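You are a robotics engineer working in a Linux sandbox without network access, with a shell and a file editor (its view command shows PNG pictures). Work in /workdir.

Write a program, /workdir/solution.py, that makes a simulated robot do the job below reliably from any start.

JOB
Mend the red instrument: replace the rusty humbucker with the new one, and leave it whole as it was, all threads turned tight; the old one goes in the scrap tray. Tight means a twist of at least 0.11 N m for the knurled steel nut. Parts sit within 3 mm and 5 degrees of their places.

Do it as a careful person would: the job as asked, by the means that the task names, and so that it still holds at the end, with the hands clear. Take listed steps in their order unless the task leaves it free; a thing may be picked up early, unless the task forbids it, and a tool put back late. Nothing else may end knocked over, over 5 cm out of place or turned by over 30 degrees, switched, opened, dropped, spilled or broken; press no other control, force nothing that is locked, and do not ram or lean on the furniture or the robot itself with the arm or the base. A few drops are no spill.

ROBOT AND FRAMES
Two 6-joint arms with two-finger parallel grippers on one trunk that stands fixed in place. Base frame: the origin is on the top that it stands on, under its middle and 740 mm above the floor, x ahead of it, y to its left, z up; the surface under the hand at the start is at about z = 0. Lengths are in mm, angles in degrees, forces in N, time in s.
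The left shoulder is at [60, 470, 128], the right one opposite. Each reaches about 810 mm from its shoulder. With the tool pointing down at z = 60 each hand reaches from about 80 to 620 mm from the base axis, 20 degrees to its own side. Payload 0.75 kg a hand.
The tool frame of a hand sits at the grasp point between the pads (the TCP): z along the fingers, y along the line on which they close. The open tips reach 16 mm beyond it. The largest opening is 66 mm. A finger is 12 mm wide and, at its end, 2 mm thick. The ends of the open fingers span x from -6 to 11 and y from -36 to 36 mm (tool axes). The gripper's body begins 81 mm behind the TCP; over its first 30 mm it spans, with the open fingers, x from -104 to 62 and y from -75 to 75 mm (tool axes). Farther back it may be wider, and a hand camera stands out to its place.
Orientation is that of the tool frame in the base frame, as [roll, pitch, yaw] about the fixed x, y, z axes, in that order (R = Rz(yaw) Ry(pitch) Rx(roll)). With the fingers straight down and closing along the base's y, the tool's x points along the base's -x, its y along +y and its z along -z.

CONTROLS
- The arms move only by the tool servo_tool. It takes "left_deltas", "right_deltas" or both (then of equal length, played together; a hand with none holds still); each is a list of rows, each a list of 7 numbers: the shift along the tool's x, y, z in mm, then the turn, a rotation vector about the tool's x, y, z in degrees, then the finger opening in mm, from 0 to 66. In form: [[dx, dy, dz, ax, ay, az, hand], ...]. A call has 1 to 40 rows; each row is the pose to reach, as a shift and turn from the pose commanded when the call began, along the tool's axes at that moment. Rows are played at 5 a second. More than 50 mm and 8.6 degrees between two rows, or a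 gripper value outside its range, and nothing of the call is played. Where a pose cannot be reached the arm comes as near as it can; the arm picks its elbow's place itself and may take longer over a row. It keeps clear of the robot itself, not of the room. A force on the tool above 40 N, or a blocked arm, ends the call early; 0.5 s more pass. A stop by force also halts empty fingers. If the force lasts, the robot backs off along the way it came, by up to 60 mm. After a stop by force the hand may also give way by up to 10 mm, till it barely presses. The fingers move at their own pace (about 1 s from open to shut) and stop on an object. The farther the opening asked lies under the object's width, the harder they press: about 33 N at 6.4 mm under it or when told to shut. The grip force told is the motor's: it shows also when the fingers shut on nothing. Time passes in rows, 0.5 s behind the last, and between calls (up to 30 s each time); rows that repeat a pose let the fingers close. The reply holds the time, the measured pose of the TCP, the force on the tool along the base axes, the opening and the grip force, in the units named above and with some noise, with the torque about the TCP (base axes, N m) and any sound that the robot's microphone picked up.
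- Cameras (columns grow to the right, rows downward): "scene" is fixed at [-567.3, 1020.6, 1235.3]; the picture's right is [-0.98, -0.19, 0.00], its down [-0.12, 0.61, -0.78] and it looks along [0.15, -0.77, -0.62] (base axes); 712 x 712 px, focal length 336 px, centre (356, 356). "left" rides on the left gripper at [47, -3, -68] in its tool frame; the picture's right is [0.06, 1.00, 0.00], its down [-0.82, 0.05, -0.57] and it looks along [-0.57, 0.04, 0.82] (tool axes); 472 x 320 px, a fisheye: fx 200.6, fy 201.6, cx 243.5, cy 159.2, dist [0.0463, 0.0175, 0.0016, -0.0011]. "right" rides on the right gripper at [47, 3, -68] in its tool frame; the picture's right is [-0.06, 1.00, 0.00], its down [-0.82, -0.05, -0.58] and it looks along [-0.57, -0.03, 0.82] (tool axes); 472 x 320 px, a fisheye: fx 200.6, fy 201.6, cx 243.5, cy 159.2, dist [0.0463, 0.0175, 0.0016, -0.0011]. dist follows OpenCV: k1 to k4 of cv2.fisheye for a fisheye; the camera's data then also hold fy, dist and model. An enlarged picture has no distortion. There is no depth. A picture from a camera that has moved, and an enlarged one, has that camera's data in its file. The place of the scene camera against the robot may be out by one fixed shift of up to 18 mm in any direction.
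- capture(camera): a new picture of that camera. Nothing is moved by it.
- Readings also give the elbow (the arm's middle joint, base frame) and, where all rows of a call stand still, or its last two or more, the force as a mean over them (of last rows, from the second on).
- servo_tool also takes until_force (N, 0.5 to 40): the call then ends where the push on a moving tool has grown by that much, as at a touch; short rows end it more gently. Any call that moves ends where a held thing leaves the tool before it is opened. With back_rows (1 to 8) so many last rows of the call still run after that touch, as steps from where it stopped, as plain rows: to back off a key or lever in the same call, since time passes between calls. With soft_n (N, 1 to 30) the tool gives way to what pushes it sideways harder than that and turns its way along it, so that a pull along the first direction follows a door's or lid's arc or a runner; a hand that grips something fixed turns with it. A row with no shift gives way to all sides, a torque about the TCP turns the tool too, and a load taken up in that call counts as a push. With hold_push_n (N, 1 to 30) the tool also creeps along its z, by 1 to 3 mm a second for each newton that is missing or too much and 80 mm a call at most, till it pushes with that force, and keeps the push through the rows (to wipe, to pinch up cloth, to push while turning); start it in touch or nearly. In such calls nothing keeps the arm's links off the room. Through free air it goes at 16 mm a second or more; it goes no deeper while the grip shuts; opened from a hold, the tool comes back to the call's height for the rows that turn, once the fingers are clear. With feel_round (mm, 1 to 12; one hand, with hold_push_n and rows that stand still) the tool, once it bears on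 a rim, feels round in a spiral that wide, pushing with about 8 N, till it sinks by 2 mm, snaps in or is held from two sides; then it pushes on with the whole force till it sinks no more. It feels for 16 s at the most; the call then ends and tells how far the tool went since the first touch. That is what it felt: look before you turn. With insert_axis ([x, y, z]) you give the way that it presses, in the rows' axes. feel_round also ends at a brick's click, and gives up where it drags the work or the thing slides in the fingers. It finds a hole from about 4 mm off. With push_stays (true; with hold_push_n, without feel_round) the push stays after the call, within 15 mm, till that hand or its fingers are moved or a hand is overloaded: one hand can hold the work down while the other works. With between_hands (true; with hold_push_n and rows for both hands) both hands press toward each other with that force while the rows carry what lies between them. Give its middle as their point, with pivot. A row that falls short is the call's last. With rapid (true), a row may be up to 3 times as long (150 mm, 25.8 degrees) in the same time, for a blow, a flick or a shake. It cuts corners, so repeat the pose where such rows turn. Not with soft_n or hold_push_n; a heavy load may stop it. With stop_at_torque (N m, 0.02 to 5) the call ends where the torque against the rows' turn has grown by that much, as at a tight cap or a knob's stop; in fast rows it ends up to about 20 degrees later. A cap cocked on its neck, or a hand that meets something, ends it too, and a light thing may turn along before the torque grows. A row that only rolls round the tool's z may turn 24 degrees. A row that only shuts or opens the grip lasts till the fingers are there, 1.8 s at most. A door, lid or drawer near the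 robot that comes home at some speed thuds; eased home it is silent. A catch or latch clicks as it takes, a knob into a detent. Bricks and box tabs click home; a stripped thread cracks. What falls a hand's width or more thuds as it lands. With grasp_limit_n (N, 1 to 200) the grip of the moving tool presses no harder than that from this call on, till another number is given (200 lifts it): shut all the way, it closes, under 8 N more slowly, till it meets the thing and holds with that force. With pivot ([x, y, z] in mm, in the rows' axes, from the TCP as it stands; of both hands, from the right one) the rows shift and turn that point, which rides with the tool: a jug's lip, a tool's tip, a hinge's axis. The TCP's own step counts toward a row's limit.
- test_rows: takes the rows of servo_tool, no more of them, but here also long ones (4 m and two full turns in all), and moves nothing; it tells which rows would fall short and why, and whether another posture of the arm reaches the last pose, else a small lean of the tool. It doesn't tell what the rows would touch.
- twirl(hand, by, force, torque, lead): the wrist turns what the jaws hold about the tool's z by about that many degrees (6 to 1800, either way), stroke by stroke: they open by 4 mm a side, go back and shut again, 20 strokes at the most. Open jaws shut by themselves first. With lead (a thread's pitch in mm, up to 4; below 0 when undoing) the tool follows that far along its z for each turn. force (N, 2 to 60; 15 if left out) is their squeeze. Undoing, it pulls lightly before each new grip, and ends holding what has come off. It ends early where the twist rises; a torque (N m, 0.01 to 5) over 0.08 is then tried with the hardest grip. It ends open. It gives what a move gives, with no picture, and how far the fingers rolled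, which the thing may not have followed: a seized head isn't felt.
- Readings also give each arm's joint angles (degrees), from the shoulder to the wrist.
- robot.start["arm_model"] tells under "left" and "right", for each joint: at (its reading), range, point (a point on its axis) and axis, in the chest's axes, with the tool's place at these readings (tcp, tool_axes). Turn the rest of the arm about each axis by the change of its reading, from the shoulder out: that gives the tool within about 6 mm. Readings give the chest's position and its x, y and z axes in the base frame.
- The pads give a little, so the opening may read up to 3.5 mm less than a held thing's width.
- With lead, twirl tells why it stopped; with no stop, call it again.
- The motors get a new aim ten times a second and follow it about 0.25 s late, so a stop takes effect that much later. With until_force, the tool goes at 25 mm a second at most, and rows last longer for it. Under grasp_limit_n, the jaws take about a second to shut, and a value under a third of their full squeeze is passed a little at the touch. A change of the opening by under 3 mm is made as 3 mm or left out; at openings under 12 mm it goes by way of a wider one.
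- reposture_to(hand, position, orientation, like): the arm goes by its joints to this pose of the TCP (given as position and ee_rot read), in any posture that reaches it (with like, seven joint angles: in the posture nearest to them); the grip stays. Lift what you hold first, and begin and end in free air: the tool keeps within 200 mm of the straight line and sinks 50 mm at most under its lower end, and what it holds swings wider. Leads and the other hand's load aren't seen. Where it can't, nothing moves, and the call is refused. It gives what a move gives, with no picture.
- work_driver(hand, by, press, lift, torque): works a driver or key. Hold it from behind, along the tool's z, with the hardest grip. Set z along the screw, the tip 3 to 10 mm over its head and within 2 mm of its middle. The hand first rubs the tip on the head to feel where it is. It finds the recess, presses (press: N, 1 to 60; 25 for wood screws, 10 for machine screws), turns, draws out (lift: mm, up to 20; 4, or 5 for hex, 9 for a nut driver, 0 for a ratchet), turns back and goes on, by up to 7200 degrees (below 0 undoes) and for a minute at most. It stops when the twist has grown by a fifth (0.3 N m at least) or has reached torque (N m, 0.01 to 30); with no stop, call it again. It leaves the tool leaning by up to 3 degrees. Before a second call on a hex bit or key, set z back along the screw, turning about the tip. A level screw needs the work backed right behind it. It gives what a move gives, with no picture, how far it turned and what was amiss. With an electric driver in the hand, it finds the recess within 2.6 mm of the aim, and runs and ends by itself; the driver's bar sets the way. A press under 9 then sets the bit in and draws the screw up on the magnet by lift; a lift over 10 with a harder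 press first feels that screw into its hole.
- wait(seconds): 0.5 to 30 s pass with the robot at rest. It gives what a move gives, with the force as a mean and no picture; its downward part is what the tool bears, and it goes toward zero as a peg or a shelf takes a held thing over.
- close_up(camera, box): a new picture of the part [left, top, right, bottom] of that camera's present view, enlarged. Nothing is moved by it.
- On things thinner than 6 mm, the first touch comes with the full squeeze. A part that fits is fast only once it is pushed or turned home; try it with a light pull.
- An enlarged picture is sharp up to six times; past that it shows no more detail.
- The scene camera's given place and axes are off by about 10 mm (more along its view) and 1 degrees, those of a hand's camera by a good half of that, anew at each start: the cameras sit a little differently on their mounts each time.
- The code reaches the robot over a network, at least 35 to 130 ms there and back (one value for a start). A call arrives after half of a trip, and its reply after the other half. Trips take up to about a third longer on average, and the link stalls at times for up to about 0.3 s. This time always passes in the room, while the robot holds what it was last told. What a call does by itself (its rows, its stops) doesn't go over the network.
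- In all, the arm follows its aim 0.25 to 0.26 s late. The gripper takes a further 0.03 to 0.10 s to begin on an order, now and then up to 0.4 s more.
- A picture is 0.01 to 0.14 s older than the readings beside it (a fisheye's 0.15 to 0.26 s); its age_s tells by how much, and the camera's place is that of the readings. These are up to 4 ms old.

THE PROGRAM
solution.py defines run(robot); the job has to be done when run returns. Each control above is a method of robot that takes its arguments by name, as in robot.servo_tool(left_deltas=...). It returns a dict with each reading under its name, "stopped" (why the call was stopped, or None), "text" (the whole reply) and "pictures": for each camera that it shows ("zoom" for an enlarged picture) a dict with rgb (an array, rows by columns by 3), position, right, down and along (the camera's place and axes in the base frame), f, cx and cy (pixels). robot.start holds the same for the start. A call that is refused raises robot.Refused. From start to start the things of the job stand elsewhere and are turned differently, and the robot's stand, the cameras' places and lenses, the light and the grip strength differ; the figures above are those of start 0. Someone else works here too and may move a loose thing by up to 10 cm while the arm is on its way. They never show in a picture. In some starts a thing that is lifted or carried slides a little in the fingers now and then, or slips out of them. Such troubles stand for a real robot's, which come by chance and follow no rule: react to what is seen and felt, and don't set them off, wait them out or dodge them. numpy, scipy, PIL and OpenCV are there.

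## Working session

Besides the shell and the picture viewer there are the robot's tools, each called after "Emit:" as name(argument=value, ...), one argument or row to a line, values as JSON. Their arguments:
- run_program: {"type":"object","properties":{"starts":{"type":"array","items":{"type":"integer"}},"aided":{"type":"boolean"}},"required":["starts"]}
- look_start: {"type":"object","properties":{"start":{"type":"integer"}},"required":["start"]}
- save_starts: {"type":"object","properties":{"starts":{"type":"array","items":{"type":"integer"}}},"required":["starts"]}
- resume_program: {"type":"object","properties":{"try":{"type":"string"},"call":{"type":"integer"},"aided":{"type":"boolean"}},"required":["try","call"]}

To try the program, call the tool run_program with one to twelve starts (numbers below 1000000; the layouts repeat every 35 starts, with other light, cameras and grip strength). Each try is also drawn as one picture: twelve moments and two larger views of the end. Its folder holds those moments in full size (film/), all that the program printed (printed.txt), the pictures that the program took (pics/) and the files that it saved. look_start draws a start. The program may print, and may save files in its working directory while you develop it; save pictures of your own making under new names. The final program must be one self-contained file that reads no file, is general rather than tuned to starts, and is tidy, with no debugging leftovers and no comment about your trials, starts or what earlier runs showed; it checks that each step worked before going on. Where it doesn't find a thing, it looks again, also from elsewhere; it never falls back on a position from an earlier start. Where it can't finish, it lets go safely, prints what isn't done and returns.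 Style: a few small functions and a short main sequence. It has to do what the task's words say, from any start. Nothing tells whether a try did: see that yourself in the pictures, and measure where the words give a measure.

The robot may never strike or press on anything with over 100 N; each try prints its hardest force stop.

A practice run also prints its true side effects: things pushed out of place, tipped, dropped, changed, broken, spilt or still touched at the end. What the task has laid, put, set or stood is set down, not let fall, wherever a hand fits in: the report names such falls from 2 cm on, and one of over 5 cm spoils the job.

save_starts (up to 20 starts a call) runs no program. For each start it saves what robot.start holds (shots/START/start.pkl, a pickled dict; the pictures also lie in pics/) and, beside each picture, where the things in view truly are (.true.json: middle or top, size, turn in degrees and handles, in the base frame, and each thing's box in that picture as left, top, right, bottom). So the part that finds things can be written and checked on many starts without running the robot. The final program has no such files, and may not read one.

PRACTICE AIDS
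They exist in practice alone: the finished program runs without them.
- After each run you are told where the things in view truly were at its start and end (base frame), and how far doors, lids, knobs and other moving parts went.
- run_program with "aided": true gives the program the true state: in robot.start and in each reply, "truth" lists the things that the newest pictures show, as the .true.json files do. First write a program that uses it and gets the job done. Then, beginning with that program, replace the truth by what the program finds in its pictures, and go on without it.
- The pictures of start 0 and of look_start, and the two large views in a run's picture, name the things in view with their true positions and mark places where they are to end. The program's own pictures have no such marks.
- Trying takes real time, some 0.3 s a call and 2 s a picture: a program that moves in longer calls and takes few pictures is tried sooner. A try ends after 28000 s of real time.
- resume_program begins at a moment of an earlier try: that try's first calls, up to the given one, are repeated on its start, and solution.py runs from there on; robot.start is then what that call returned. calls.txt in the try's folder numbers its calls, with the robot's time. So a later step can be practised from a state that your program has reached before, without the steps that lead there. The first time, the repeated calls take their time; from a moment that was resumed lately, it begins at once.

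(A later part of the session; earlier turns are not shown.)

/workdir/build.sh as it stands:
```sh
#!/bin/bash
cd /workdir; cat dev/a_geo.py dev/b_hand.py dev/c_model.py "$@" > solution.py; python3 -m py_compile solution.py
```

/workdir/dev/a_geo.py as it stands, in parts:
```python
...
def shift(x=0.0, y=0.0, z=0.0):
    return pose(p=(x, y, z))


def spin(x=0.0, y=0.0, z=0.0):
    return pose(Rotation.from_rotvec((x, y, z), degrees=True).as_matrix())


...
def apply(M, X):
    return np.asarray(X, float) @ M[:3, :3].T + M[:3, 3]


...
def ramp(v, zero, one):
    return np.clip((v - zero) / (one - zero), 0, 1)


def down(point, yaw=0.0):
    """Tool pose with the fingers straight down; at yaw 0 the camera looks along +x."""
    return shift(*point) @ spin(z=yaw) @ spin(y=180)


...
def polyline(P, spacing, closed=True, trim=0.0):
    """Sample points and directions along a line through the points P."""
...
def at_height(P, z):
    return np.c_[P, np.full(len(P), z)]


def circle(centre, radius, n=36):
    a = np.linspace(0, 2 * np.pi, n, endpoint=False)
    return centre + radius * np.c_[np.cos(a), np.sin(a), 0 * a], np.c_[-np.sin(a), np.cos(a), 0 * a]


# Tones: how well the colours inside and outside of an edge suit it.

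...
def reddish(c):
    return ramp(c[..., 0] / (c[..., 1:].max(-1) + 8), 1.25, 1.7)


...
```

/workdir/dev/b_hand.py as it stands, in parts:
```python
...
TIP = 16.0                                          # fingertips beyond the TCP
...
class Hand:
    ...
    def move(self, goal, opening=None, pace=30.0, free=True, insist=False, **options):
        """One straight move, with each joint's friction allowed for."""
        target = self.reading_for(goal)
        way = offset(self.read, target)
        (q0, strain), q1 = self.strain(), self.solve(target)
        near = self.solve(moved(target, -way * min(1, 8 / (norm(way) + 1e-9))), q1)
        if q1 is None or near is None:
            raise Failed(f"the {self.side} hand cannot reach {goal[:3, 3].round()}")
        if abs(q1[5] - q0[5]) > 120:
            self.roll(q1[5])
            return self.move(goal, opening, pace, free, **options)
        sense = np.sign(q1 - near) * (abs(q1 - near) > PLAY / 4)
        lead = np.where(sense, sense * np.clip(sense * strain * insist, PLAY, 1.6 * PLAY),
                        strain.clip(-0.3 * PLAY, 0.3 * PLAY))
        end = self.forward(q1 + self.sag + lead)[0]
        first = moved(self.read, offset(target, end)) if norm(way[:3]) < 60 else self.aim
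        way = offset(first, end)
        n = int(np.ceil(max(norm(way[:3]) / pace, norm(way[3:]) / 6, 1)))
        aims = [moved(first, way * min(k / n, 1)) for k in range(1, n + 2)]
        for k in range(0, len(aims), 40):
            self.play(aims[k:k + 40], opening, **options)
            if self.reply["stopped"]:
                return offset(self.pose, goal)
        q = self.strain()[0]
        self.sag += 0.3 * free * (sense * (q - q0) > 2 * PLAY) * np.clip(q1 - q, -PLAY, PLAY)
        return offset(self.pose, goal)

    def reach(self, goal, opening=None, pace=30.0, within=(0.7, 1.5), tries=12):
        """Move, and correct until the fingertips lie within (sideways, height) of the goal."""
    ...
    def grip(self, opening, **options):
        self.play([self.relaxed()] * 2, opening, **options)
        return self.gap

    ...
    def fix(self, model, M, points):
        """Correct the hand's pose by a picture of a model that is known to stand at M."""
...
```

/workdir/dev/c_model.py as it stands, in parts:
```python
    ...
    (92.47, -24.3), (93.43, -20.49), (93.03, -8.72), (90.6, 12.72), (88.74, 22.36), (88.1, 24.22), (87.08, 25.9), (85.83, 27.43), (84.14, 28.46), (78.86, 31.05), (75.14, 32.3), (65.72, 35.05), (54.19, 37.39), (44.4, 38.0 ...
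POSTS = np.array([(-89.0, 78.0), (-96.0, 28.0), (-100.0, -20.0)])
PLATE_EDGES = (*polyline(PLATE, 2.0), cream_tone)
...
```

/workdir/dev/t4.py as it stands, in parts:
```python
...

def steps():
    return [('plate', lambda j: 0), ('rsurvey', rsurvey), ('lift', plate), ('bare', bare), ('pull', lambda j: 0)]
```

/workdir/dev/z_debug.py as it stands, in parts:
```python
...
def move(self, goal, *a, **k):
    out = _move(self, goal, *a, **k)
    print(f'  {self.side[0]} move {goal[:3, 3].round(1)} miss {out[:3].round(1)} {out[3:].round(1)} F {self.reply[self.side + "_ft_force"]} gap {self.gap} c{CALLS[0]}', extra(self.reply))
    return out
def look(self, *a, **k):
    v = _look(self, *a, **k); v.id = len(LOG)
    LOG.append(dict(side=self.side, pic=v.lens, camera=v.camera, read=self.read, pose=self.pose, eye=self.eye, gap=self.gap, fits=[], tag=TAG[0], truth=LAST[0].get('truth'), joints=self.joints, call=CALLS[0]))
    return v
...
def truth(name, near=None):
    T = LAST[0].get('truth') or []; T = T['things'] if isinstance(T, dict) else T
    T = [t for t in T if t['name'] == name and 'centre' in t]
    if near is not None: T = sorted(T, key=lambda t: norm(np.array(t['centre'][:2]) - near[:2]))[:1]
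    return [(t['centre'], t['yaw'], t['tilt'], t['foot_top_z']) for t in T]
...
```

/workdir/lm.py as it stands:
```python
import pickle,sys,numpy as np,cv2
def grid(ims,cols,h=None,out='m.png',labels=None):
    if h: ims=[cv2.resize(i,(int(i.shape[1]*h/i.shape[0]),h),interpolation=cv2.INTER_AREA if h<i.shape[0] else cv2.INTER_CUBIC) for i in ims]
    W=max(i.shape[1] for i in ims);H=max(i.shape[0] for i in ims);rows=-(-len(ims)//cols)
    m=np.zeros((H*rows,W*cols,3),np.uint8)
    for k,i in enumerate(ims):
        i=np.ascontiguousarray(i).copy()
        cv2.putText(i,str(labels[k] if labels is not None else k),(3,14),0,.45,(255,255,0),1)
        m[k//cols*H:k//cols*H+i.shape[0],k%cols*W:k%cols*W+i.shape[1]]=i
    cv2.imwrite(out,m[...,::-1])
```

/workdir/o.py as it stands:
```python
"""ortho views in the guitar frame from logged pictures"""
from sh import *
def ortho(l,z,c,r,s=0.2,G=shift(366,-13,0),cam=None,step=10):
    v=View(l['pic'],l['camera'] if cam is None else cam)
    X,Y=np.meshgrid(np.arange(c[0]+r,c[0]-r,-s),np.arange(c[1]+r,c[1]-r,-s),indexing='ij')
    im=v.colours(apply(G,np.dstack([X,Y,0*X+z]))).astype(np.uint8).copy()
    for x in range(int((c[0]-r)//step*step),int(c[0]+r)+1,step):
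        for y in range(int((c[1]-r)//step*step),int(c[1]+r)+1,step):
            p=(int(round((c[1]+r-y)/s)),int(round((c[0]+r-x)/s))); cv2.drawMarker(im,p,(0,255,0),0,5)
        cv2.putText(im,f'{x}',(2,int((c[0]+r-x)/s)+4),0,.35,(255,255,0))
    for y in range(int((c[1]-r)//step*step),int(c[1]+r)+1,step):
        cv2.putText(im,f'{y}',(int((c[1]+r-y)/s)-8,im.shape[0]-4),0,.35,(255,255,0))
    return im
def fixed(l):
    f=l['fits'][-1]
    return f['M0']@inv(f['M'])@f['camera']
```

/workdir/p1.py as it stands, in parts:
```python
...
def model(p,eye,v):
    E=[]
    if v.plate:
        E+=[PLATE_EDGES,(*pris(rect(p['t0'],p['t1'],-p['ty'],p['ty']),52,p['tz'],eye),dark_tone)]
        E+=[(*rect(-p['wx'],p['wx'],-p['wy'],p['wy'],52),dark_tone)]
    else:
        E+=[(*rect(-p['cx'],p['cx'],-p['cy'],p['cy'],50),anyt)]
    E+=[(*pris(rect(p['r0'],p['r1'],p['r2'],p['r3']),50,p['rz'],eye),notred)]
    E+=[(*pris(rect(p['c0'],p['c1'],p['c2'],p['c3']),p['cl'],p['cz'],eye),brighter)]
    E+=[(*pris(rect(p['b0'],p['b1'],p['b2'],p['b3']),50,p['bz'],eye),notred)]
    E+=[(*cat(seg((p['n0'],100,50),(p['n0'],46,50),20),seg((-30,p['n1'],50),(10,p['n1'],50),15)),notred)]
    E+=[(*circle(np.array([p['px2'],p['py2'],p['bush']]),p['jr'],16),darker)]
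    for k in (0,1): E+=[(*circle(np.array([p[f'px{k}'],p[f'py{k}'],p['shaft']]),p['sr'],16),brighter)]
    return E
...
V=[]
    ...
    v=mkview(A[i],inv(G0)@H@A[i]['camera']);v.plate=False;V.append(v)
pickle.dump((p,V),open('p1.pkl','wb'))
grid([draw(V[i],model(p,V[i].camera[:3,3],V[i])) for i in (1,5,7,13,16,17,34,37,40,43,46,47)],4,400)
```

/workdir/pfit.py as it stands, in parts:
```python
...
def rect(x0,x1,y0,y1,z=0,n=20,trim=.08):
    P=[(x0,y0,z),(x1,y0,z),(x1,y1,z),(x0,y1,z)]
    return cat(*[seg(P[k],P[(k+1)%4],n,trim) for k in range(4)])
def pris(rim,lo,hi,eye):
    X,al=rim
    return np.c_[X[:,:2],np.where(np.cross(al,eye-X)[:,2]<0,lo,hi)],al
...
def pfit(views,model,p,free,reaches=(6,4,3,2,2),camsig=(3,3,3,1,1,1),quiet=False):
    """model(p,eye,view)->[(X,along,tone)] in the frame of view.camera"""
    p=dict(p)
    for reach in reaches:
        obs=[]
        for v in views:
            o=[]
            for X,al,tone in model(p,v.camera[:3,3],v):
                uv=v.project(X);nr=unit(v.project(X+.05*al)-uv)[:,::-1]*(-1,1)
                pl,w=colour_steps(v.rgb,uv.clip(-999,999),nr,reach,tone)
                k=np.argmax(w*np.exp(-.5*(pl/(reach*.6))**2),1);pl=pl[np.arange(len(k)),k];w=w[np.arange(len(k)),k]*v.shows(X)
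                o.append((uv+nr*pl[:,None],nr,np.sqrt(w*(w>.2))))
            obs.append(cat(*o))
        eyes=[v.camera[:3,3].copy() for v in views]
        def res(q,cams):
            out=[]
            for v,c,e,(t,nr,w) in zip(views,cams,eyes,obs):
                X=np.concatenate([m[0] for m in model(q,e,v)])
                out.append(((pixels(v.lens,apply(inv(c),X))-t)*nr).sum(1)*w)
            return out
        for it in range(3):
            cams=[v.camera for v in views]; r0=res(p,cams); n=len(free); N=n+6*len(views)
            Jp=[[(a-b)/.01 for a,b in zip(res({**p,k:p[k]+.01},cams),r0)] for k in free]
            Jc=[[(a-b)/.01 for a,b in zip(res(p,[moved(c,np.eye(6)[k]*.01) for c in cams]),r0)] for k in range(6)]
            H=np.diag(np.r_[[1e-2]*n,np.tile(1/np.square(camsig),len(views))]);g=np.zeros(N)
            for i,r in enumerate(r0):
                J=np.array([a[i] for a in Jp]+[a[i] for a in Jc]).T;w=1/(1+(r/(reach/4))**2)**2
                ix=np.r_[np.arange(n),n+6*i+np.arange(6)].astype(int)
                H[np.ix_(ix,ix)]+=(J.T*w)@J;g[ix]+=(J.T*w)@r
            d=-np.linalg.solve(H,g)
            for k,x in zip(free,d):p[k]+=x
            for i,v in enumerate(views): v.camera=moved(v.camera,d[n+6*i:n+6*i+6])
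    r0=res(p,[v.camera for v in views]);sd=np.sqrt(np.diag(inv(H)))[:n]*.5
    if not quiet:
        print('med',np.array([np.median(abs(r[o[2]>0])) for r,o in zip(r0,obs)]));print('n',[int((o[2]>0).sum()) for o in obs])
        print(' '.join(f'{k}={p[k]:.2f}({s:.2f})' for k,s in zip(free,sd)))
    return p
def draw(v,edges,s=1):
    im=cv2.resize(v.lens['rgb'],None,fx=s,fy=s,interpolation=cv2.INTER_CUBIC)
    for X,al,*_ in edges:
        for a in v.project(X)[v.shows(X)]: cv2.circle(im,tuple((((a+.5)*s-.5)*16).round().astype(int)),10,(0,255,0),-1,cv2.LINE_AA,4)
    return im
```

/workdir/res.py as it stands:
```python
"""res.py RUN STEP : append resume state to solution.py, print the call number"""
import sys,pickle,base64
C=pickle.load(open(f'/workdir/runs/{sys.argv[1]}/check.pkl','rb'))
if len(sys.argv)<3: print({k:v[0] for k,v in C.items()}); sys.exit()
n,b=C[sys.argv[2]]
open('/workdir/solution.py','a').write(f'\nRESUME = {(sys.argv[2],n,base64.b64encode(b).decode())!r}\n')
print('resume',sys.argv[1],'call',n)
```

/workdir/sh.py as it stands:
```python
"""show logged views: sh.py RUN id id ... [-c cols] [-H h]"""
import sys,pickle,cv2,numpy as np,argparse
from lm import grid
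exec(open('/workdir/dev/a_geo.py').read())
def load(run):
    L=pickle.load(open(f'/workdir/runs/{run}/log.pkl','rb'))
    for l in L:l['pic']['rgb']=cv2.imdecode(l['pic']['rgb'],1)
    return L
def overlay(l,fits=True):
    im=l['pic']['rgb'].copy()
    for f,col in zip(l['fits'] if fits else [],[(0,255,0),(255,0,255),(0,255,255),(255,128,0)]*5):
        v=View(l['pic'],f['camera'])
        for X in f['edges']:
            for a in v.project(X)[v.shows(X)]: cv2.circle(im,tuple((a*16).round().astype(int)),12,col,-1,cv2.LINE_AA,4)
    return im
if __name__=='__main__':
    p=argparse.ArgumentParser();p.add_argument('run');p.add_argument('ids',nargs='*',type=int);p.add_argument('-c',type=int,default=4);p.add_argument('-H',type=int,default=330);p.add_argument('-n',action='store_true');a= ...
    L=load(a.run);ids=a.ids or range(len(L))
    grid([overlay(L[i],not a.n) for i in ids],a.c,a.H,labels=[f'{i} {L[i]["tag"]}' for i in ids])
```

View /workdir/m.png

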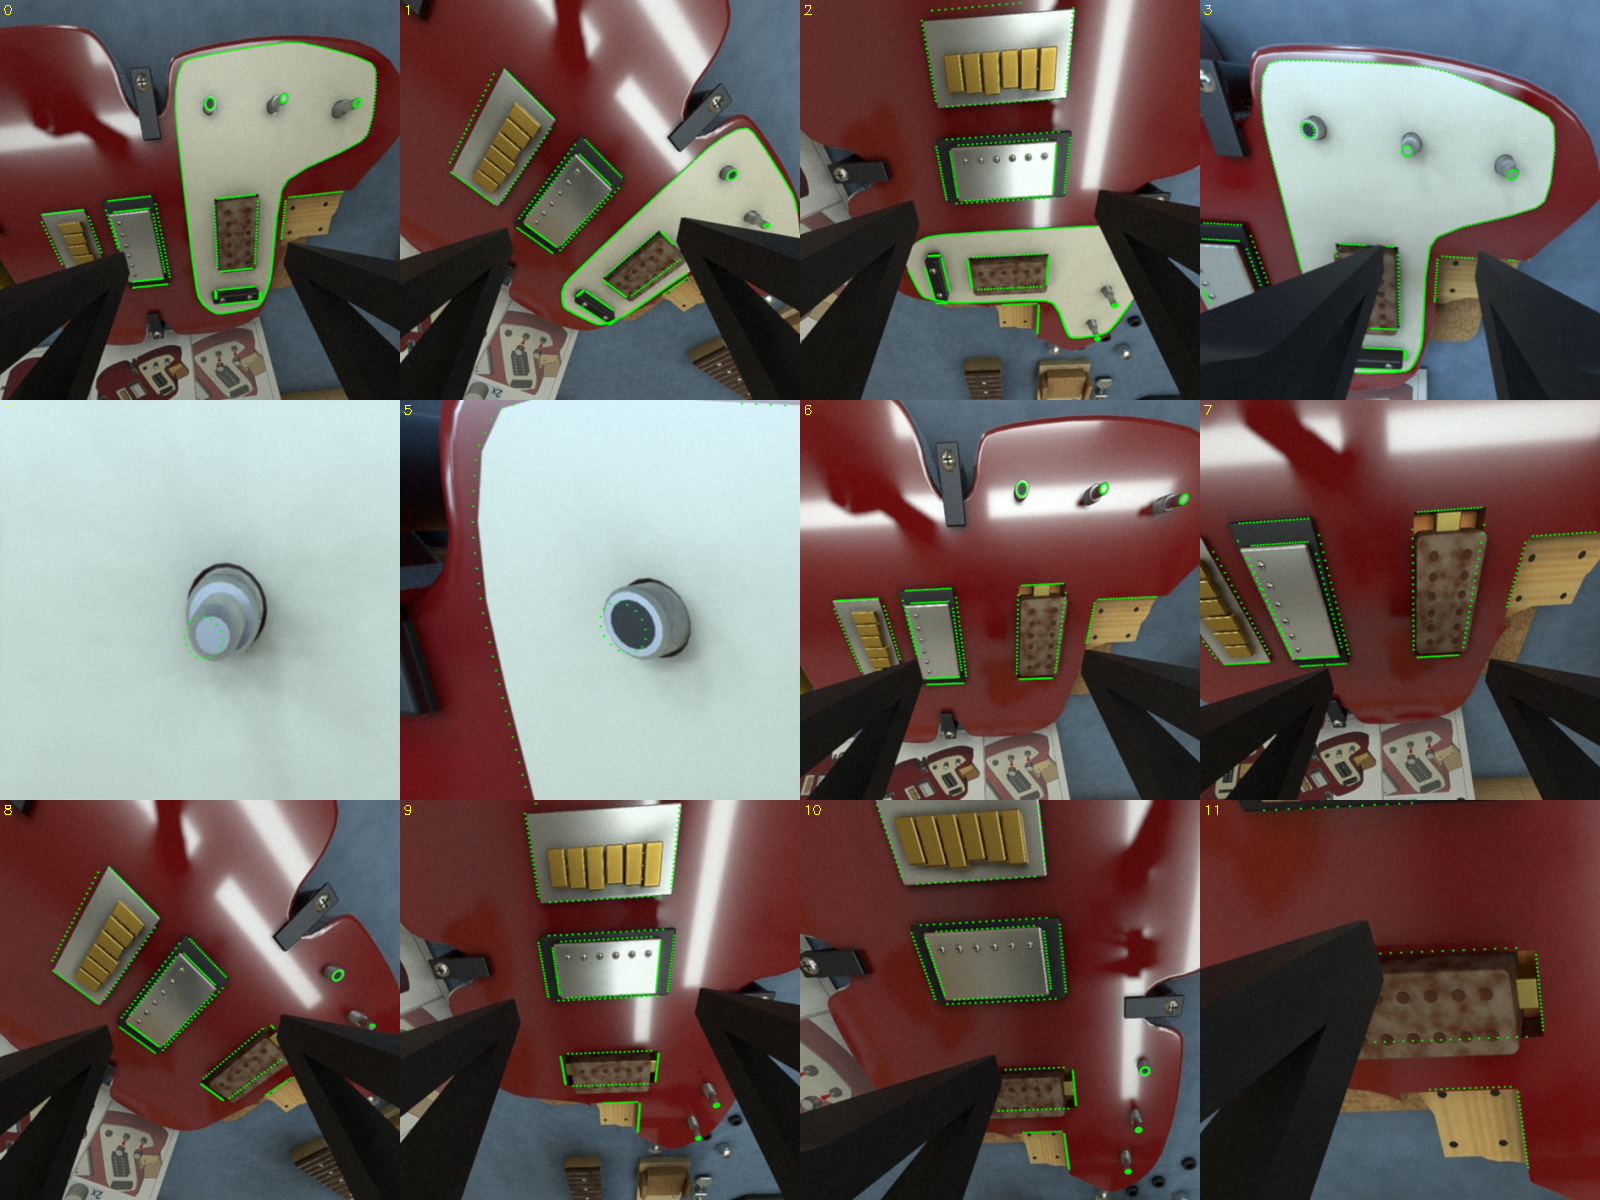

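```bash
cd /workdir && python3 - <<'EOF'
s=open('pfit.py').read()
s=s.replace("    p=dict(p)\n","    p=dict(p)\n    keys=[tuple(v.l['read'].ravel().round(3)) for v in views];ks=sorted(set(keys));gi=[ks.index(k) for k in keys];ng=len(ks)\n")
s=s.replace("N=n+6*len(views)","N=n+6*ng").replace("np.square(camsig),len(views))","np.square(camsig),ng)").replace("n+6*i+np.arange(6)","n+6*gi[i]+np.arange(6)").replace("d[n+6*i:n+6*i+6]","d[n+6*gi[i]:n+6*gi[i]+6]")
open('pfit.py','w').write(s)
s=open('p1.py').read()
s=s[:s.index('pickle.dump')]
s=s.replace("    E+=[(*pris(rect(p['c0']","    if 0: E+=[(*pris(rect(p['c0']").replace("b2=-180","b2=-176")
s+='''
free=[k for k in p if k not in ('c0','c1','c2','c3','cl','cz')]
p=pfit(V,model,p,free,reaches=(12,8,6,4,3,2,2))
pickle.dump((p,V),open('p1.pkl','wb'))
grid([draw(V[i],model(p,V[i].camera[:3,3],V[i])) for i in (12,5,7,14,16,17,34,37,40,43,46,47)],4,400)
'''
open('p1.py','w').write(s)
EOF
time python3 p1.py
```

```text
med [0.12 0.18 0.11 0.15 0.11 0.17 0.12 0.17 0.08 0.1  0.2  0.21 0.34 0.56 0.22 0.32 0.1  0.74 1.01 0.11 0.12 0.64 0.18 0.26 0.07 0.1  1.67 0.85 0.54 0.39 0.28 0.13 0.44 0.24 0.19 0.65 1.94 0.49 0.15
 0.22 0.22 1.01 0.24 0.25 0.5  0.16 0.17 0.22]
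n [487, 657, 328, 444, 433, 546, 435, 502, 445, 522, 316, 220, 55, 442, 153, 221, 16, 45, 314, 108, 92, 11, 19, 355, 82, 155, 5, 22, 340, 161, 124, 6, 32, 181, 277, 89, 96, 223, 83, 165, 251, 87, 176, 249, 115, 183, 264, 92]
t0=59.89(0.03) t1=70.71(0.04) ty=22.84(0.03) tz=64.36(0.05) wx=36.33(0.02) wy=20.47(0.01) cx=43.08(0.03) cy=19.39(0.02) r0=-44.24(0.04) r1=43.80(0.05) r2=-118.73(0.03) r3=-73.30(0.03) rz=53.78(0.10) b0=-39.87(0.05) b1=38.47(0.08) b2=-175.88(0.07) b3=-137.20(0.03) bz=54.23(0.17) n0=-30.35(0.02) n1=46.86(0.03) px0=-89.05(0.04) py0=78.32(0.06) px1=-96.08(0.02) py1=28.42(0.03) px2=-99.97(0.03) py2=-19.42(0.03) bush=60.85(0.04) shaft=72.96(0.05) jr=2.95(0.02) sr=1.99(0.01)
real	0m22.749s
user	0m24.564s
sys	0m0.295s
```

View /workdir/m.png

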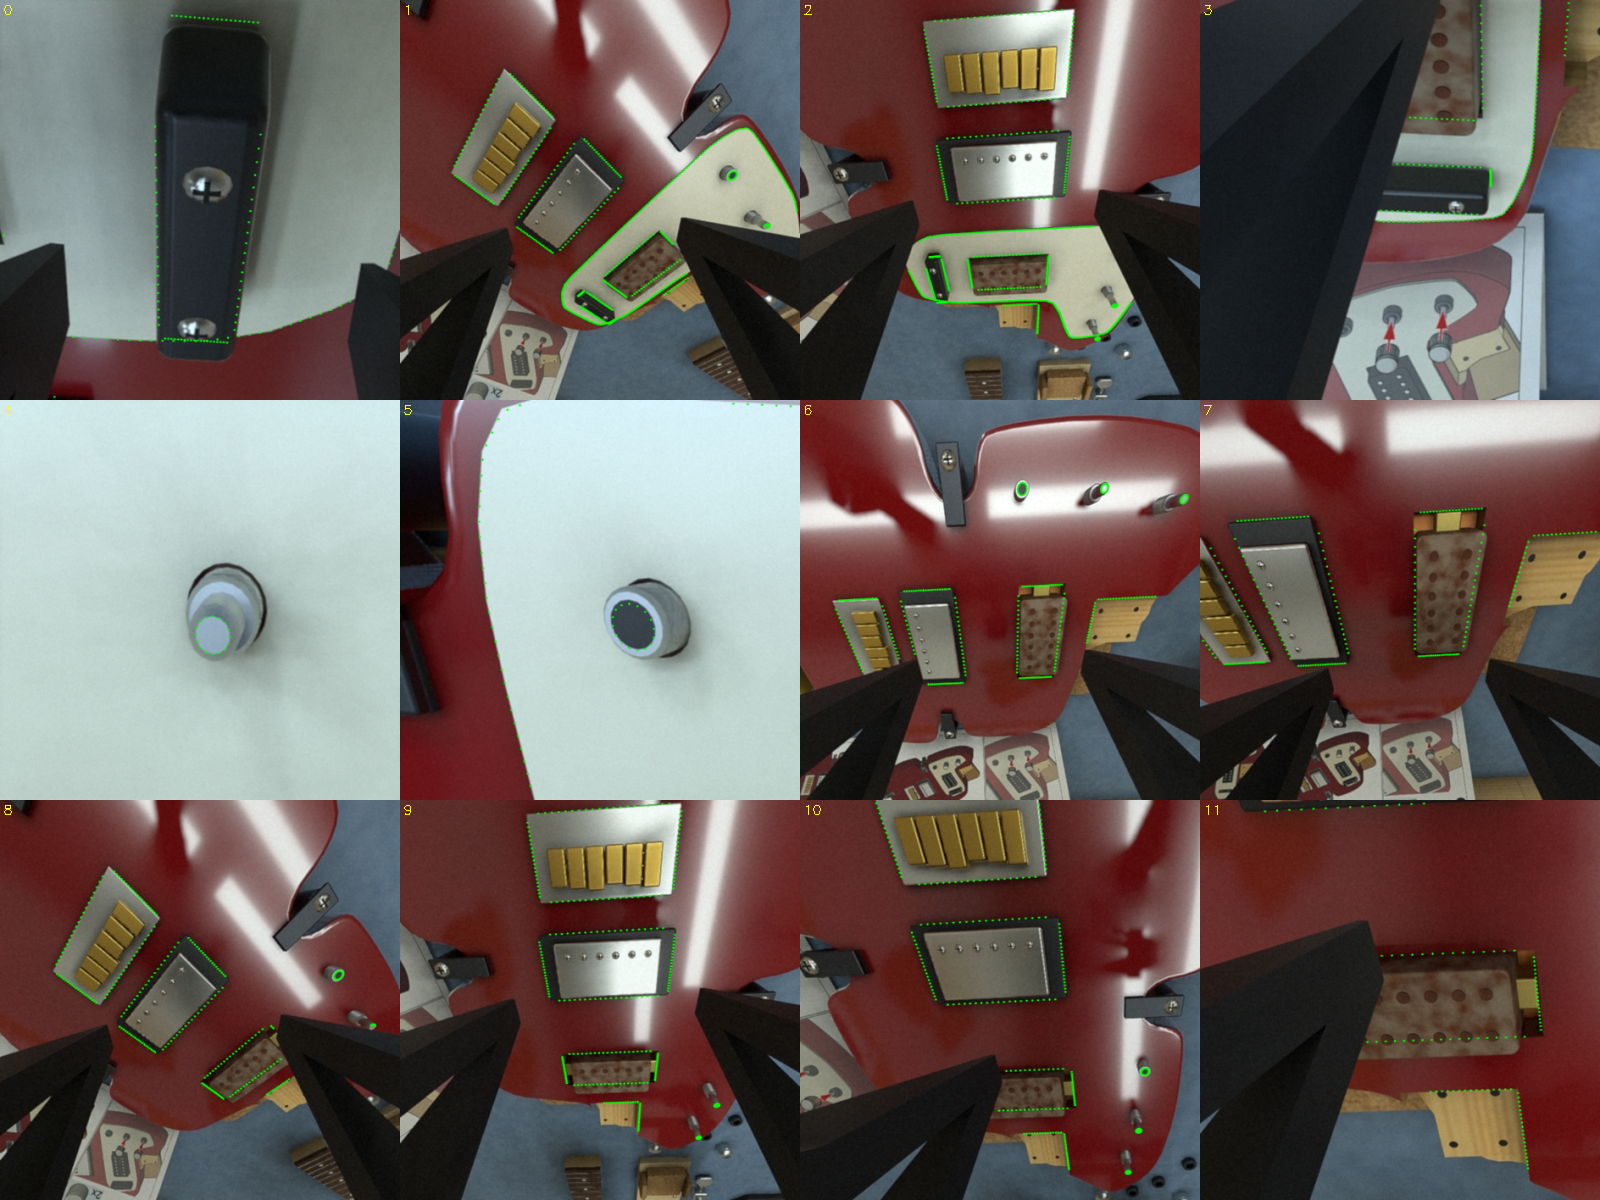

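```bash
cd /workdir && python3 - <<'EOF'
s=open('dev/a_geo.py').read()
s=s.replace('''# Tones:''','''def rectangle(x0, x1, y0, y1, z=0.0, spacing=2.0, trim=2.0):
    return polyline(at_height([(x0, y0), (x1, y0), (x1, y1), (x0, y1)], z), spacing, trim=trim)


def prism(rim, low, high, eye):
    """The silhouette of an upright prism as it is seen from above."""
    X, along = rim
    return np.c_[X[:, :2], np.where(np.cross(along, eye - X)[:, 2] < 0, low, high)], along


# Tones:''')
s+='''

def on_red_tone(a, b):
    return np.maximum(ramp(reddish(b) - reddish(a), 0.2, 0.6), 0.5 * ramp(b.min(-1) - a.max(-1), 20, 60))


def light_tone(a, b):
    return ramp(a[..., 1] - b[..., 1], 8, 30)


def shade_tone(a, b):
    return light_tone(b, a)


def any_tone(a, b):
    return np.ones(a.shape[:-1])
'''
open('dev/a_geo.py','w').write(s)
s=open('dev/c_model.py').read()
s=s.replace("POSTS = np.array([(-89.0, 78.0), (-96.0, 28.0), (-100.0, -20.0)])","POSTS = np.array([(-89.05, 78.3), (-96.1, 28.4), (-100.0, -19.4)])")
s+='''

def body_model(eye, view):
    return [(*prism(rectangle(-44.2, 43.8, -118.7, -73.3), 50, 53.8, eye), on_red_tone),
            (*prism(rectangle(-39.9, 38.5, -175.9, -137.2), 50, 54.2, eye), on_red_tone),
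            (*polyline([(-30.35, 100, 50), (-30.35, 46.9, 50), (10, 46.9, 50)], 2, closed=False, trim=2), on_red_tone),
            (*circle((*POSTS[2], 60.85), 2.95, 12), shade_tone),
            *[(*circle((*post, 73), 2, 12), light_tone) for post in POSTS[:2]],
            (*rectangle(-43.1, 43.1, -19.4, 19.4, 50), any_tone)]

BODY = np.array([(-100, -150, 50), (50, -150, 50), (50, 100, 50), (-100, 100, 50)])
'''
open('dev/c_model.py','w').write(s)
s=open('dev/t4.py').read()
s=s[:s.index('def steps():')]
s+='''
def pull(j):
    L, R, G = j.L, j.R, j.G
    at = lambda z, x=0: G @ down((x, 0.4, z + TIP))
    R.doubt = 0.5
    R.move(at(140, -20), 56); R.fix(body_model, G, BODY)
    R.reach(at(80), within=(1, 3)); R.fix(body_model, G, BODY)
    R.reach(at(53.5), pace=5, within=(1, 1.5)); R.fix(body_model, G, BODY)
    R.grip(0); R.look(apply(G, [(0, 0, 60)]), 70)
    for z in (58, 64, 72, 80, 100):
        R.move(at(z), pace=2, free=False); print(truth('rusty humbucker'))
        R.look(apply(G, [(0, 0, 60)]), 70)
    R.look()

def scrap(j):
    L, R, G = j.L, j.R, j.G
    at = lambda z: down((375, -360, z + TIP))
    R.move(at(110)); R.look(); R.look(apply(at(0), [(0, 0, 0)]), 90)
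    R.move(at(40))
    R.move(at(15), pace=3, until_force=6, free=False); R.look()
    R.grip(56); R.move(at(110)); R.look(apply(at(0), [(0, 0, 0)]), 90); print(truth('rusty humbucker'))

def empty(j):
    L, R, G = j.L, j.R, j.G
    R.grip(66)
    for p, yaw, tilt in [((340, -50, 190), 0, 0), ((370, -20, 130), 0, 10), ((340, -90, 150), 45, 0), ((366, -60, 150), 90, 0), ((366, -13, 100), 0, 0), ((390, -13, 140), 0, 25)]:
        R.move(down(p, yaw) @ spin(y=-tilt))
        R.fix(body_model, G, BODY)
        R.look(apply(G, [(-45, -22, 50), (45, 22, 50), (45, -22, 50), (-45, 22, 50)]))

def new(j):
    L, R, G = j.L, j.R, j.G
    P = shift(237, -276, 0) @ spin(z=84 + 90)
    box = [(x, y, z) for x in (-45, 45) for y in (-20, 20) for z in (0, 27)]
    for p, yaw in [((237, -276, 200), 0), ((237, -276, 130), -6), ((237, -276, 130), -96), ((237, -300, 130), 45), ((237, -276, 130), 174), ((237, -276, 80), -6)]:
        R.move(down(p, yaw))
        R.look(); R.look(apply(P, box))

def steps():
    return [('pull', pull), ('scrap', scrap), ('empty', empty), ('new', new), ('take', lambda j: 0)]
'''
open('dev/t5.py','w').write(s)
EOF
./build.sh dev/t5.py dev/z_debug.py && python3 res.py 027_start3 pull
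```

```text
resume 027_start3 call 383
```

Emit:
resume_program(
  try="027_start3",
  call=383,
  aided=true,
)

```text
start 3: the program ran to its end; ended at 481 s after 3 calls; force stops 0; side effects: scratch plate is still touched; picture: runs/028_start3/film.png
truly, at the start (base frame, mm): new humbucker middle [237.0, -276.0, 14.0], turned 84.0 degrees; scratch plate middle [349.0, 17.0, 58.0], turned -90.0 degrees; knurled steel nut middle [277.0, 65.0, 56.0], turned -90.0 degrees; knurled steel nut middle [270.0, 15.0, 56.0], turned -90.0 degrees; knurled steel nut middle [266.0, -33.0, 56.0], turned -90.0 degrees; dome knob middle [277.0, 65.0, 71.0], turned -90.0 degrees; dome knob middle [270.0, 15.0, 71.0], turned -90.0 degrees; rusty humbucker middle [366.0, -13.0, 50.0], turned -90.0 degrees; scrap tray top [375.0, -360.0, 4.0], turned -89.0 degrees; scrap tray middle [375.0, -360.0, 15.0], turned -89.0 degrees; leaflet middle [620.0, -174.0, 133.0], turned -87.0 degrees; bass tuner middle [202.0, 325.0, 28.0], turned -92.0 degrees
truly, at the end (base frame, mm): new humbucker middle [237.0, -276.0, 14.0], turned 84.0 degrees; scratch plate middle [309.0, 224.0, 126.0], turned -89.0 degrees; knurled steel nut middle [190.0, 131.0, 4.0], turned -67.0 degrees; knurled steel nut middle [225.0, 164.0, 4.0], turned -67.0 degrees; knurled steel nut middle [260.0, 183.0, 4.0], turned -68.0 degrees; dome knob middle [190.0, 199.0, 9.0], turned -88.0 degrees; dome knob middle [301.0, 182.0, 9.0], turned -88.0 degrees; rusty humbucker middle [366.0, -13.0, 50.0], turned -90.0 degrees; scrap tray top [375.0, -360.0, 4.0], turned -89.0 degrees; bass tuner middle [202.0, 325.0, 28.0], turned -92.0 degrees; leaflet middle [620.0, -174.0, 133.0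], turned -87.0 degrees; bass neck middle [415.0, 566.0, 13.0], turned -90.0 degrees; scrap tray middle [375.0, -360.0, 15.0], turned -89.0 degrees; bass tuner middle [201.0, 555.0, 28.0], turned -94.0 degrees
```

```bash
cd /workdir && grep -v '^$' runs/028_start3/printed.txt | cut -c1-190 | sed -n '1,/== new/p'; python3 sh.py 028_start3 0 2 3 5 7 9 10 11 12 13 15 17 19 21 23 25 -c 4 -H 320
```

```text
== pull call 383
  r move [346.  -12.6 156. ] miss [2.1 0.  4.8] [ 0.3 -0.2 -0.2] F [0.2, 0.5, -3.7] gap 55.8 c384 
   fit body_model #[0] share 0.78 d [-1.78  2.09 -0.18] [-0.66  0.05 -0.76]
FAILED CRASH pull Traceback (most recent call last):
  File "solution.py", line 720, in run
    step(job, *args)
    ~~~~^^^^^^^^^^^^
  File "solution.py", line 608, in pull
    R.reach(at(80), within=(1, 3)); R.fix(body_model, G, BODY)
    ~~~~~~~^^^^^^^^^^^^^^^^^^^^^^^
  File "solution.py", line 393, in reach
    self.move(goal, opening, pace)
    ~~~~~~~~~^^^^^^^^^^^^^^^^^^^^^
  File "solution.py", line 659, in move
    out = _move(self, goal, *a, **k)
  File "solution.py", line 384, in move
    self.play(aims[k:k + 40], opening, **options)
    ~~~~~~~~~^^^^^^^^^^^^^^^^^^^^^^^^^^^^^^^^^^^^
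  File "solution.py", line 669, in rows
    _rows(self, *a, **k); out = self.reply
    ~~~~~^^^^^^^^^^^^^^^
  File "solution.py", line 336, in play
    self.note(self.robot.servo_tool(**{f"{self.side}_deltas": np.array(rows).tolist()}, **options))
              ~~~~~~~~~~~~~~~~~~~~~^^^^^^^^^^^^^^^^^^^^^^^^^^^^^^^^^^^^^^^^^^^^^^^^^^^^^^^^^^^^^^^
  File "solution.py", line 690, in g
    LAST[0] = f(**k)
              ~^^^^^
    return self._answer()
           ~~~~~~~~~~~~^^
Refused: row 1 steps farther than a row can; nothing moved
. . . . . Traceback (most recent call last):
  File "/workdir/sh.py", line 19, in <module>
    grid([overlay(L[i],not a.n) for i in ids],a.c,a.H,labels=[f'{i} {L[i]["tag"]}' for i in ids])
                  ~^^^
IndexError: list index out of range
```

View /workdir/m.png

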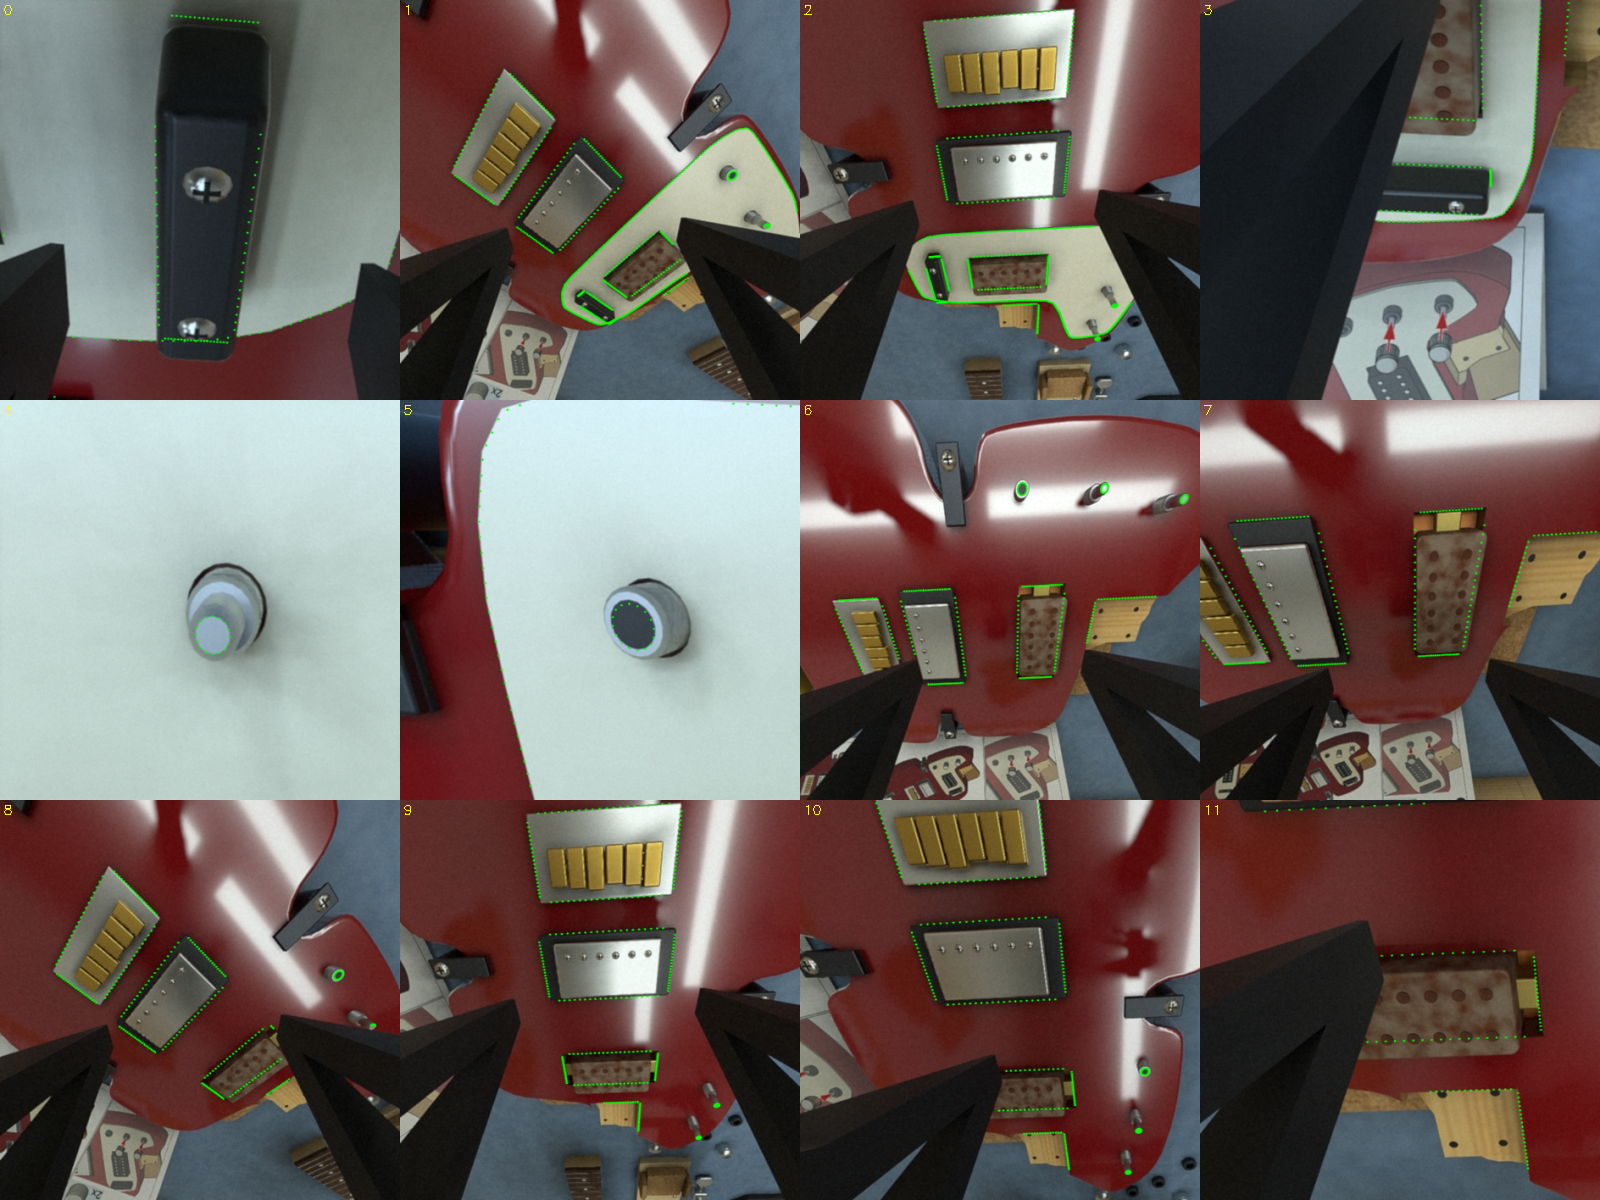

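```bash
cd /workdir && python3 - <<'EOF'
s=open('dev/b_hand.py').read()
s=s.replace("for k in range(1, n + 2)]","for k in range(n + 2)]")
open('dev/b_hand.py','w').write(s)
EOF
./build.sh dev/t5.py dev/z_debug.py && python3 res.py 027_start3 pull
```

```text
resume 027_start3 call 383
```

Emit:
resume_program(
  try="027_start3",
  call=383,
  aided=true,
)

```text
start 3: the program ran to its end; ended at 542 s after 60 calls; force stops 0; side effects: scratch plate is still touched; picture: runs/029_start3/film.png
truly, at the start (base frame, mm): new humbucker middle [237.0, -276.0, 14.0], turned 84.0 degrees; scratch plate middle [349.0, 17.0, 58.0], turned -90.0 degrees; knurled steel nut middle [277.0, 65.0, 56.0], turned -90.0 degrees; knurled steel nut middle [270.0, 15.0, 56.0], turned -90.0 degrees; knurled steel nut middle [266.0, -33.0, 56.0], turned -90.0 degrees; dome knob middle [277.0, 65.0, 71.0], turned -90.0 degrees; dome knob middle [270.0, 15.0, 71.0], turned -90.0 degrees; rusty humbucker middle [366.0, -13.0, 50.0], turned -90.0 degrees; scrap tray top [375.0, -360.0, 4.0], turned -89.0 degrees; scrap tray middle [375.0, -360.0, 15.0], turned -89.0 degrees; leaflet middle [620.0, -174.0, 133.0], turned -87.0 degrees; bass tuner middle [202.0, 325.0, 28.0], turned -92.0 degrees
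truly, at the end (base frame, mm): new humbucker middle [237.0, -276.0, 14.0], turned 84.0 degrees; scratch plate middle [309.0, 225.0, 127.0], turned -89.0 degrees; knurled steel nut middle [225.0, 164.0, 4.0], turned -67.0 degrees; knurled steel nut middle [260.0, 183.0, 4.0], turned -68.0 degrees; dome knob middle [190.0, 199.0, 9.0], turned -88.0 degrees; dome knob middle [301.0, 182.0, 9.0], turned -88.0 degrees; rusty humbucker middle [378.0, -361.0, 18.0], turned -91.0 degrees; scrap tray top [375.0, -360.0, 4.0], turned -89.0 degrees; scrap tray middle [375.0, -360.0, 15.0], turned -89.0 degrees; bass tuner middle [202.0, 325.0, 28.0], turned -92.0 degrees; bass neck middle [415.0, 566.0, 13.0], turned -90.0 degrees; folded teal t-shirt middle [324.0, -648.0, 31.0], turned -89.0 degrees; folded teal t-shirt middle [327.0, -644.0, 10.0], turned -91.0 degrees; leaflet middle [620.0, -174.0, 133.0], turned -87.0 degrees; bass tuner middle [201.0, 555.0, 28.0], turned -94.0 degrees
```

```bash
cd /workdir && grep -v '^$' runs/029_start3/printed.txt | cut -c1-190 | sed -n '1,/== new/p'; rm m.png; python3 sh.py 029_start3 0 2 3 5 7 9 10 11 12 13 15 17 19 21 23 25 -c 4 -H 320
```

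```text
== pull call 383
  r move [346.  -12.6 156. ] miss [-0.2  1.1  4.5] [ 0.4 -0.3  0. ] F [1.9, 2.9, -2.2] gap 55.8 c384 
   fit body_model #[0] share 0.80 d [-1.79  2.18  0.47] [-0.58 -0.01 -0.71]
  r move [366.  -12.6  96. ] miss [-1.6  0.5  2.6] [ 0.2 -0.   0. ] F [1.0, 1.8, 2.8] gap 55.8 c386 
  r move [365.6 -11.4  94.2] miss [ 0.9 -0.2  2.9] [ 0.   0.  -0.1] F [3.9, 5.7, 2.1] gap 55.8 c387 
  r move [366.  -12.6  96. ] miss [-0.6  0.5 -1.1] [-0.1  0.1 -0.1] F [-0.5, -0.4, -3.1] gap 55.8 c388 
   fit body_model #[1] share 0.74 d [ 0.27 -3.78  0.05] [2.13 0.76 0.12]
  r move [366.  -12.6  69.5] miss [ 1.3 -0.1  0.3] [ 0.4 -0.1  0.2] F [8.1, 11.7, 1.2] gap 55.8 c390 
  r move [366.  -12.6  69.5] miss [ 0.8 -0.4  1.3] [0.  0.1 0.2] F [3.9, 5.3, 0.1] gap 55.8 c391 
   fit body_model #[2] share 0.59 d [-0.11 -0.17 -0.48] [-0.12 -0.3   0.32]
  r grip at [365.  -11.8  68.5] j6 54.7 F [-0.8, -1.1, 0.4] T [0.19, -0.08, -0.01] gap 37.4 c393 
  r move [366.  -12.6  74. ] miss [ 1.2 -1.   0.1] [ 0.3 -0.1  0.2] F [-0.9, 0.4, -5.0] gap 37.4 c395 
[([366.0, -14.0, 56.0], -90.0, 0, [42.0, 69.0])]
  r move [366.  -12.6  80. ] miss [ 0.9 -1.4  0.3] [ 0.2 -0.3  0.2] F [-1.9, -2.1, -4.8] gap 37.4 c397 
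[([366.0, -14.0, 62.0], -90.0, 0, [48.0, 75.0])]
  r move [366.  -12.6  88. ] miss [1.  0.5 2.7] [ 0.2 -0.4  0.2] F [3.7, 4.3, -3.3] gap 37.4 c399 
[([366.0, -15.0, 67.0], -90.0, 0, [53.0, 81.0])]
  r move [366.  -12.6  96. ] miss [1.  1.  5.6] [ 0.5 -0.3 -0.1] F [-1.5, -1.6, -4.3] gap 37.4 c401 
[([366.0, -16.0, 72.0], -90.0, 0, [58.0, 86.0])]
  r move [366.  -12.6 116. ] miss [0.5 0.8 4.4] [ 0.5 -0.4  0. ] F [-2.2, -1.3, -4.6] gap 37.4 c403 
[([366.0, -16.0, 93.0], -89.0, 0, [80.0, 107.0])]
== scrap call 405
  r move [ 375. -360.  126.] miss [ 0.6  1.1 -3.3] [-0.1  0.   0.3] F [6.1, 2.3, -0.2] gap 37.4 c406 
  r move [ 375. -360.   56.] miss [-0.   1.2 -1. ] [-0.2  0.2  0. ] F [1.1, 0.4, 0.8] gap 37.4 c409 
  r move [ 375. -360.   31.] miss [-0.1  0.3 -8. ] [ 0.1  0.4 -0.2] F [0.2, 0.3, -0.4] gap 37.4 c410 stopped in row 10 (right hand): the force on the tool changed by as much as was asked; th
  r grip at [ 371.7 -361.    44.3] j6 17.7 F [-0.4, 0.7, -4.2] T [0.08, -0.16, -0.04] gap 56.4 c412 
  r move [ 375. -360.  126.] miss [  1.6   1.8 -15. ] [ 0.2  0.5 -0.1] F [-0.3, 0.6, -4.0] gap 56.4 c413 
[([378.0, -361.0, 18.0], -91.0, 0, [4.0, 31.0])]
== empty call 414
  r grip at [ 370.7 -363.5  146.5] j6 17.1 F [-0.1, -0.5, -3.6] T [0.11, -0.14, 0.01] gap 66.0 c415 
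  r move [340. -50. 190.] miss [ 0.1 -0.3 -7.3] [ 0.6 -0.1  0. ] F [-5.9, -8.3, -3.9] gap 66.0 c416 
   fit body_model #[14] share 0.93 d [ 0.6   3.1  -0.99] [-1.87 -0.32 -0.17]
  r move [370. -20. 130.] miss [  0.6  -0.7 -10.4] [ 0.1 -0.2 -0.1] F [-0.7, -0.5, 2.2] gap 66.0 c419 
   fit body_model #[16] share 0.97 d [0.3  1.87 0.35] [-1.21  0.18 -0.14]
  r move [340. -90. 150.] miss [  0.4   1.3 -10.8] [-0.1 -0.1  0.4] F [5.4, 8.1, 0.4] gap 66.0 c422 
   fit body_model #[18] share 0.98 d [-0.14 -3.6  -0.04] [1.29 0.02 0.64]
  r move [366. -60. 150.] miss [ 0.9  0.8 -7.2] [ 0.3 -0.2 -0. ] F [-6.4, -8.4, -2.8] gap 66.0 c425 
   fit body_model #[20] share 0.90 d [ 0.38  1.76 -0.4 ] [-0.33 -0.02 -0.17]
  r move [366. -13. 100.] miss [ 0.9  3.1 -7.3] [ 0.4 -0.4 -0.1] F [-6.0, -10.1, -2.5] gap 66.0 c428 
   fit body_model #[22] share 0.93 d [-0.86  0.99 -0.2 ] [-1.19 -0.03 -0.47]
  r move [390. -13. 140.] miss [ 0.6  1.6 -4.7] [ 0.6 -0.5  0.1] F [5.1, 10.9, 1.3] gap 66.0 c431 
   fit body_model #[24] share 0.93 d [0.8  2.07 3.02] [-0.14  0.03 -0.17]
== new call 433
```

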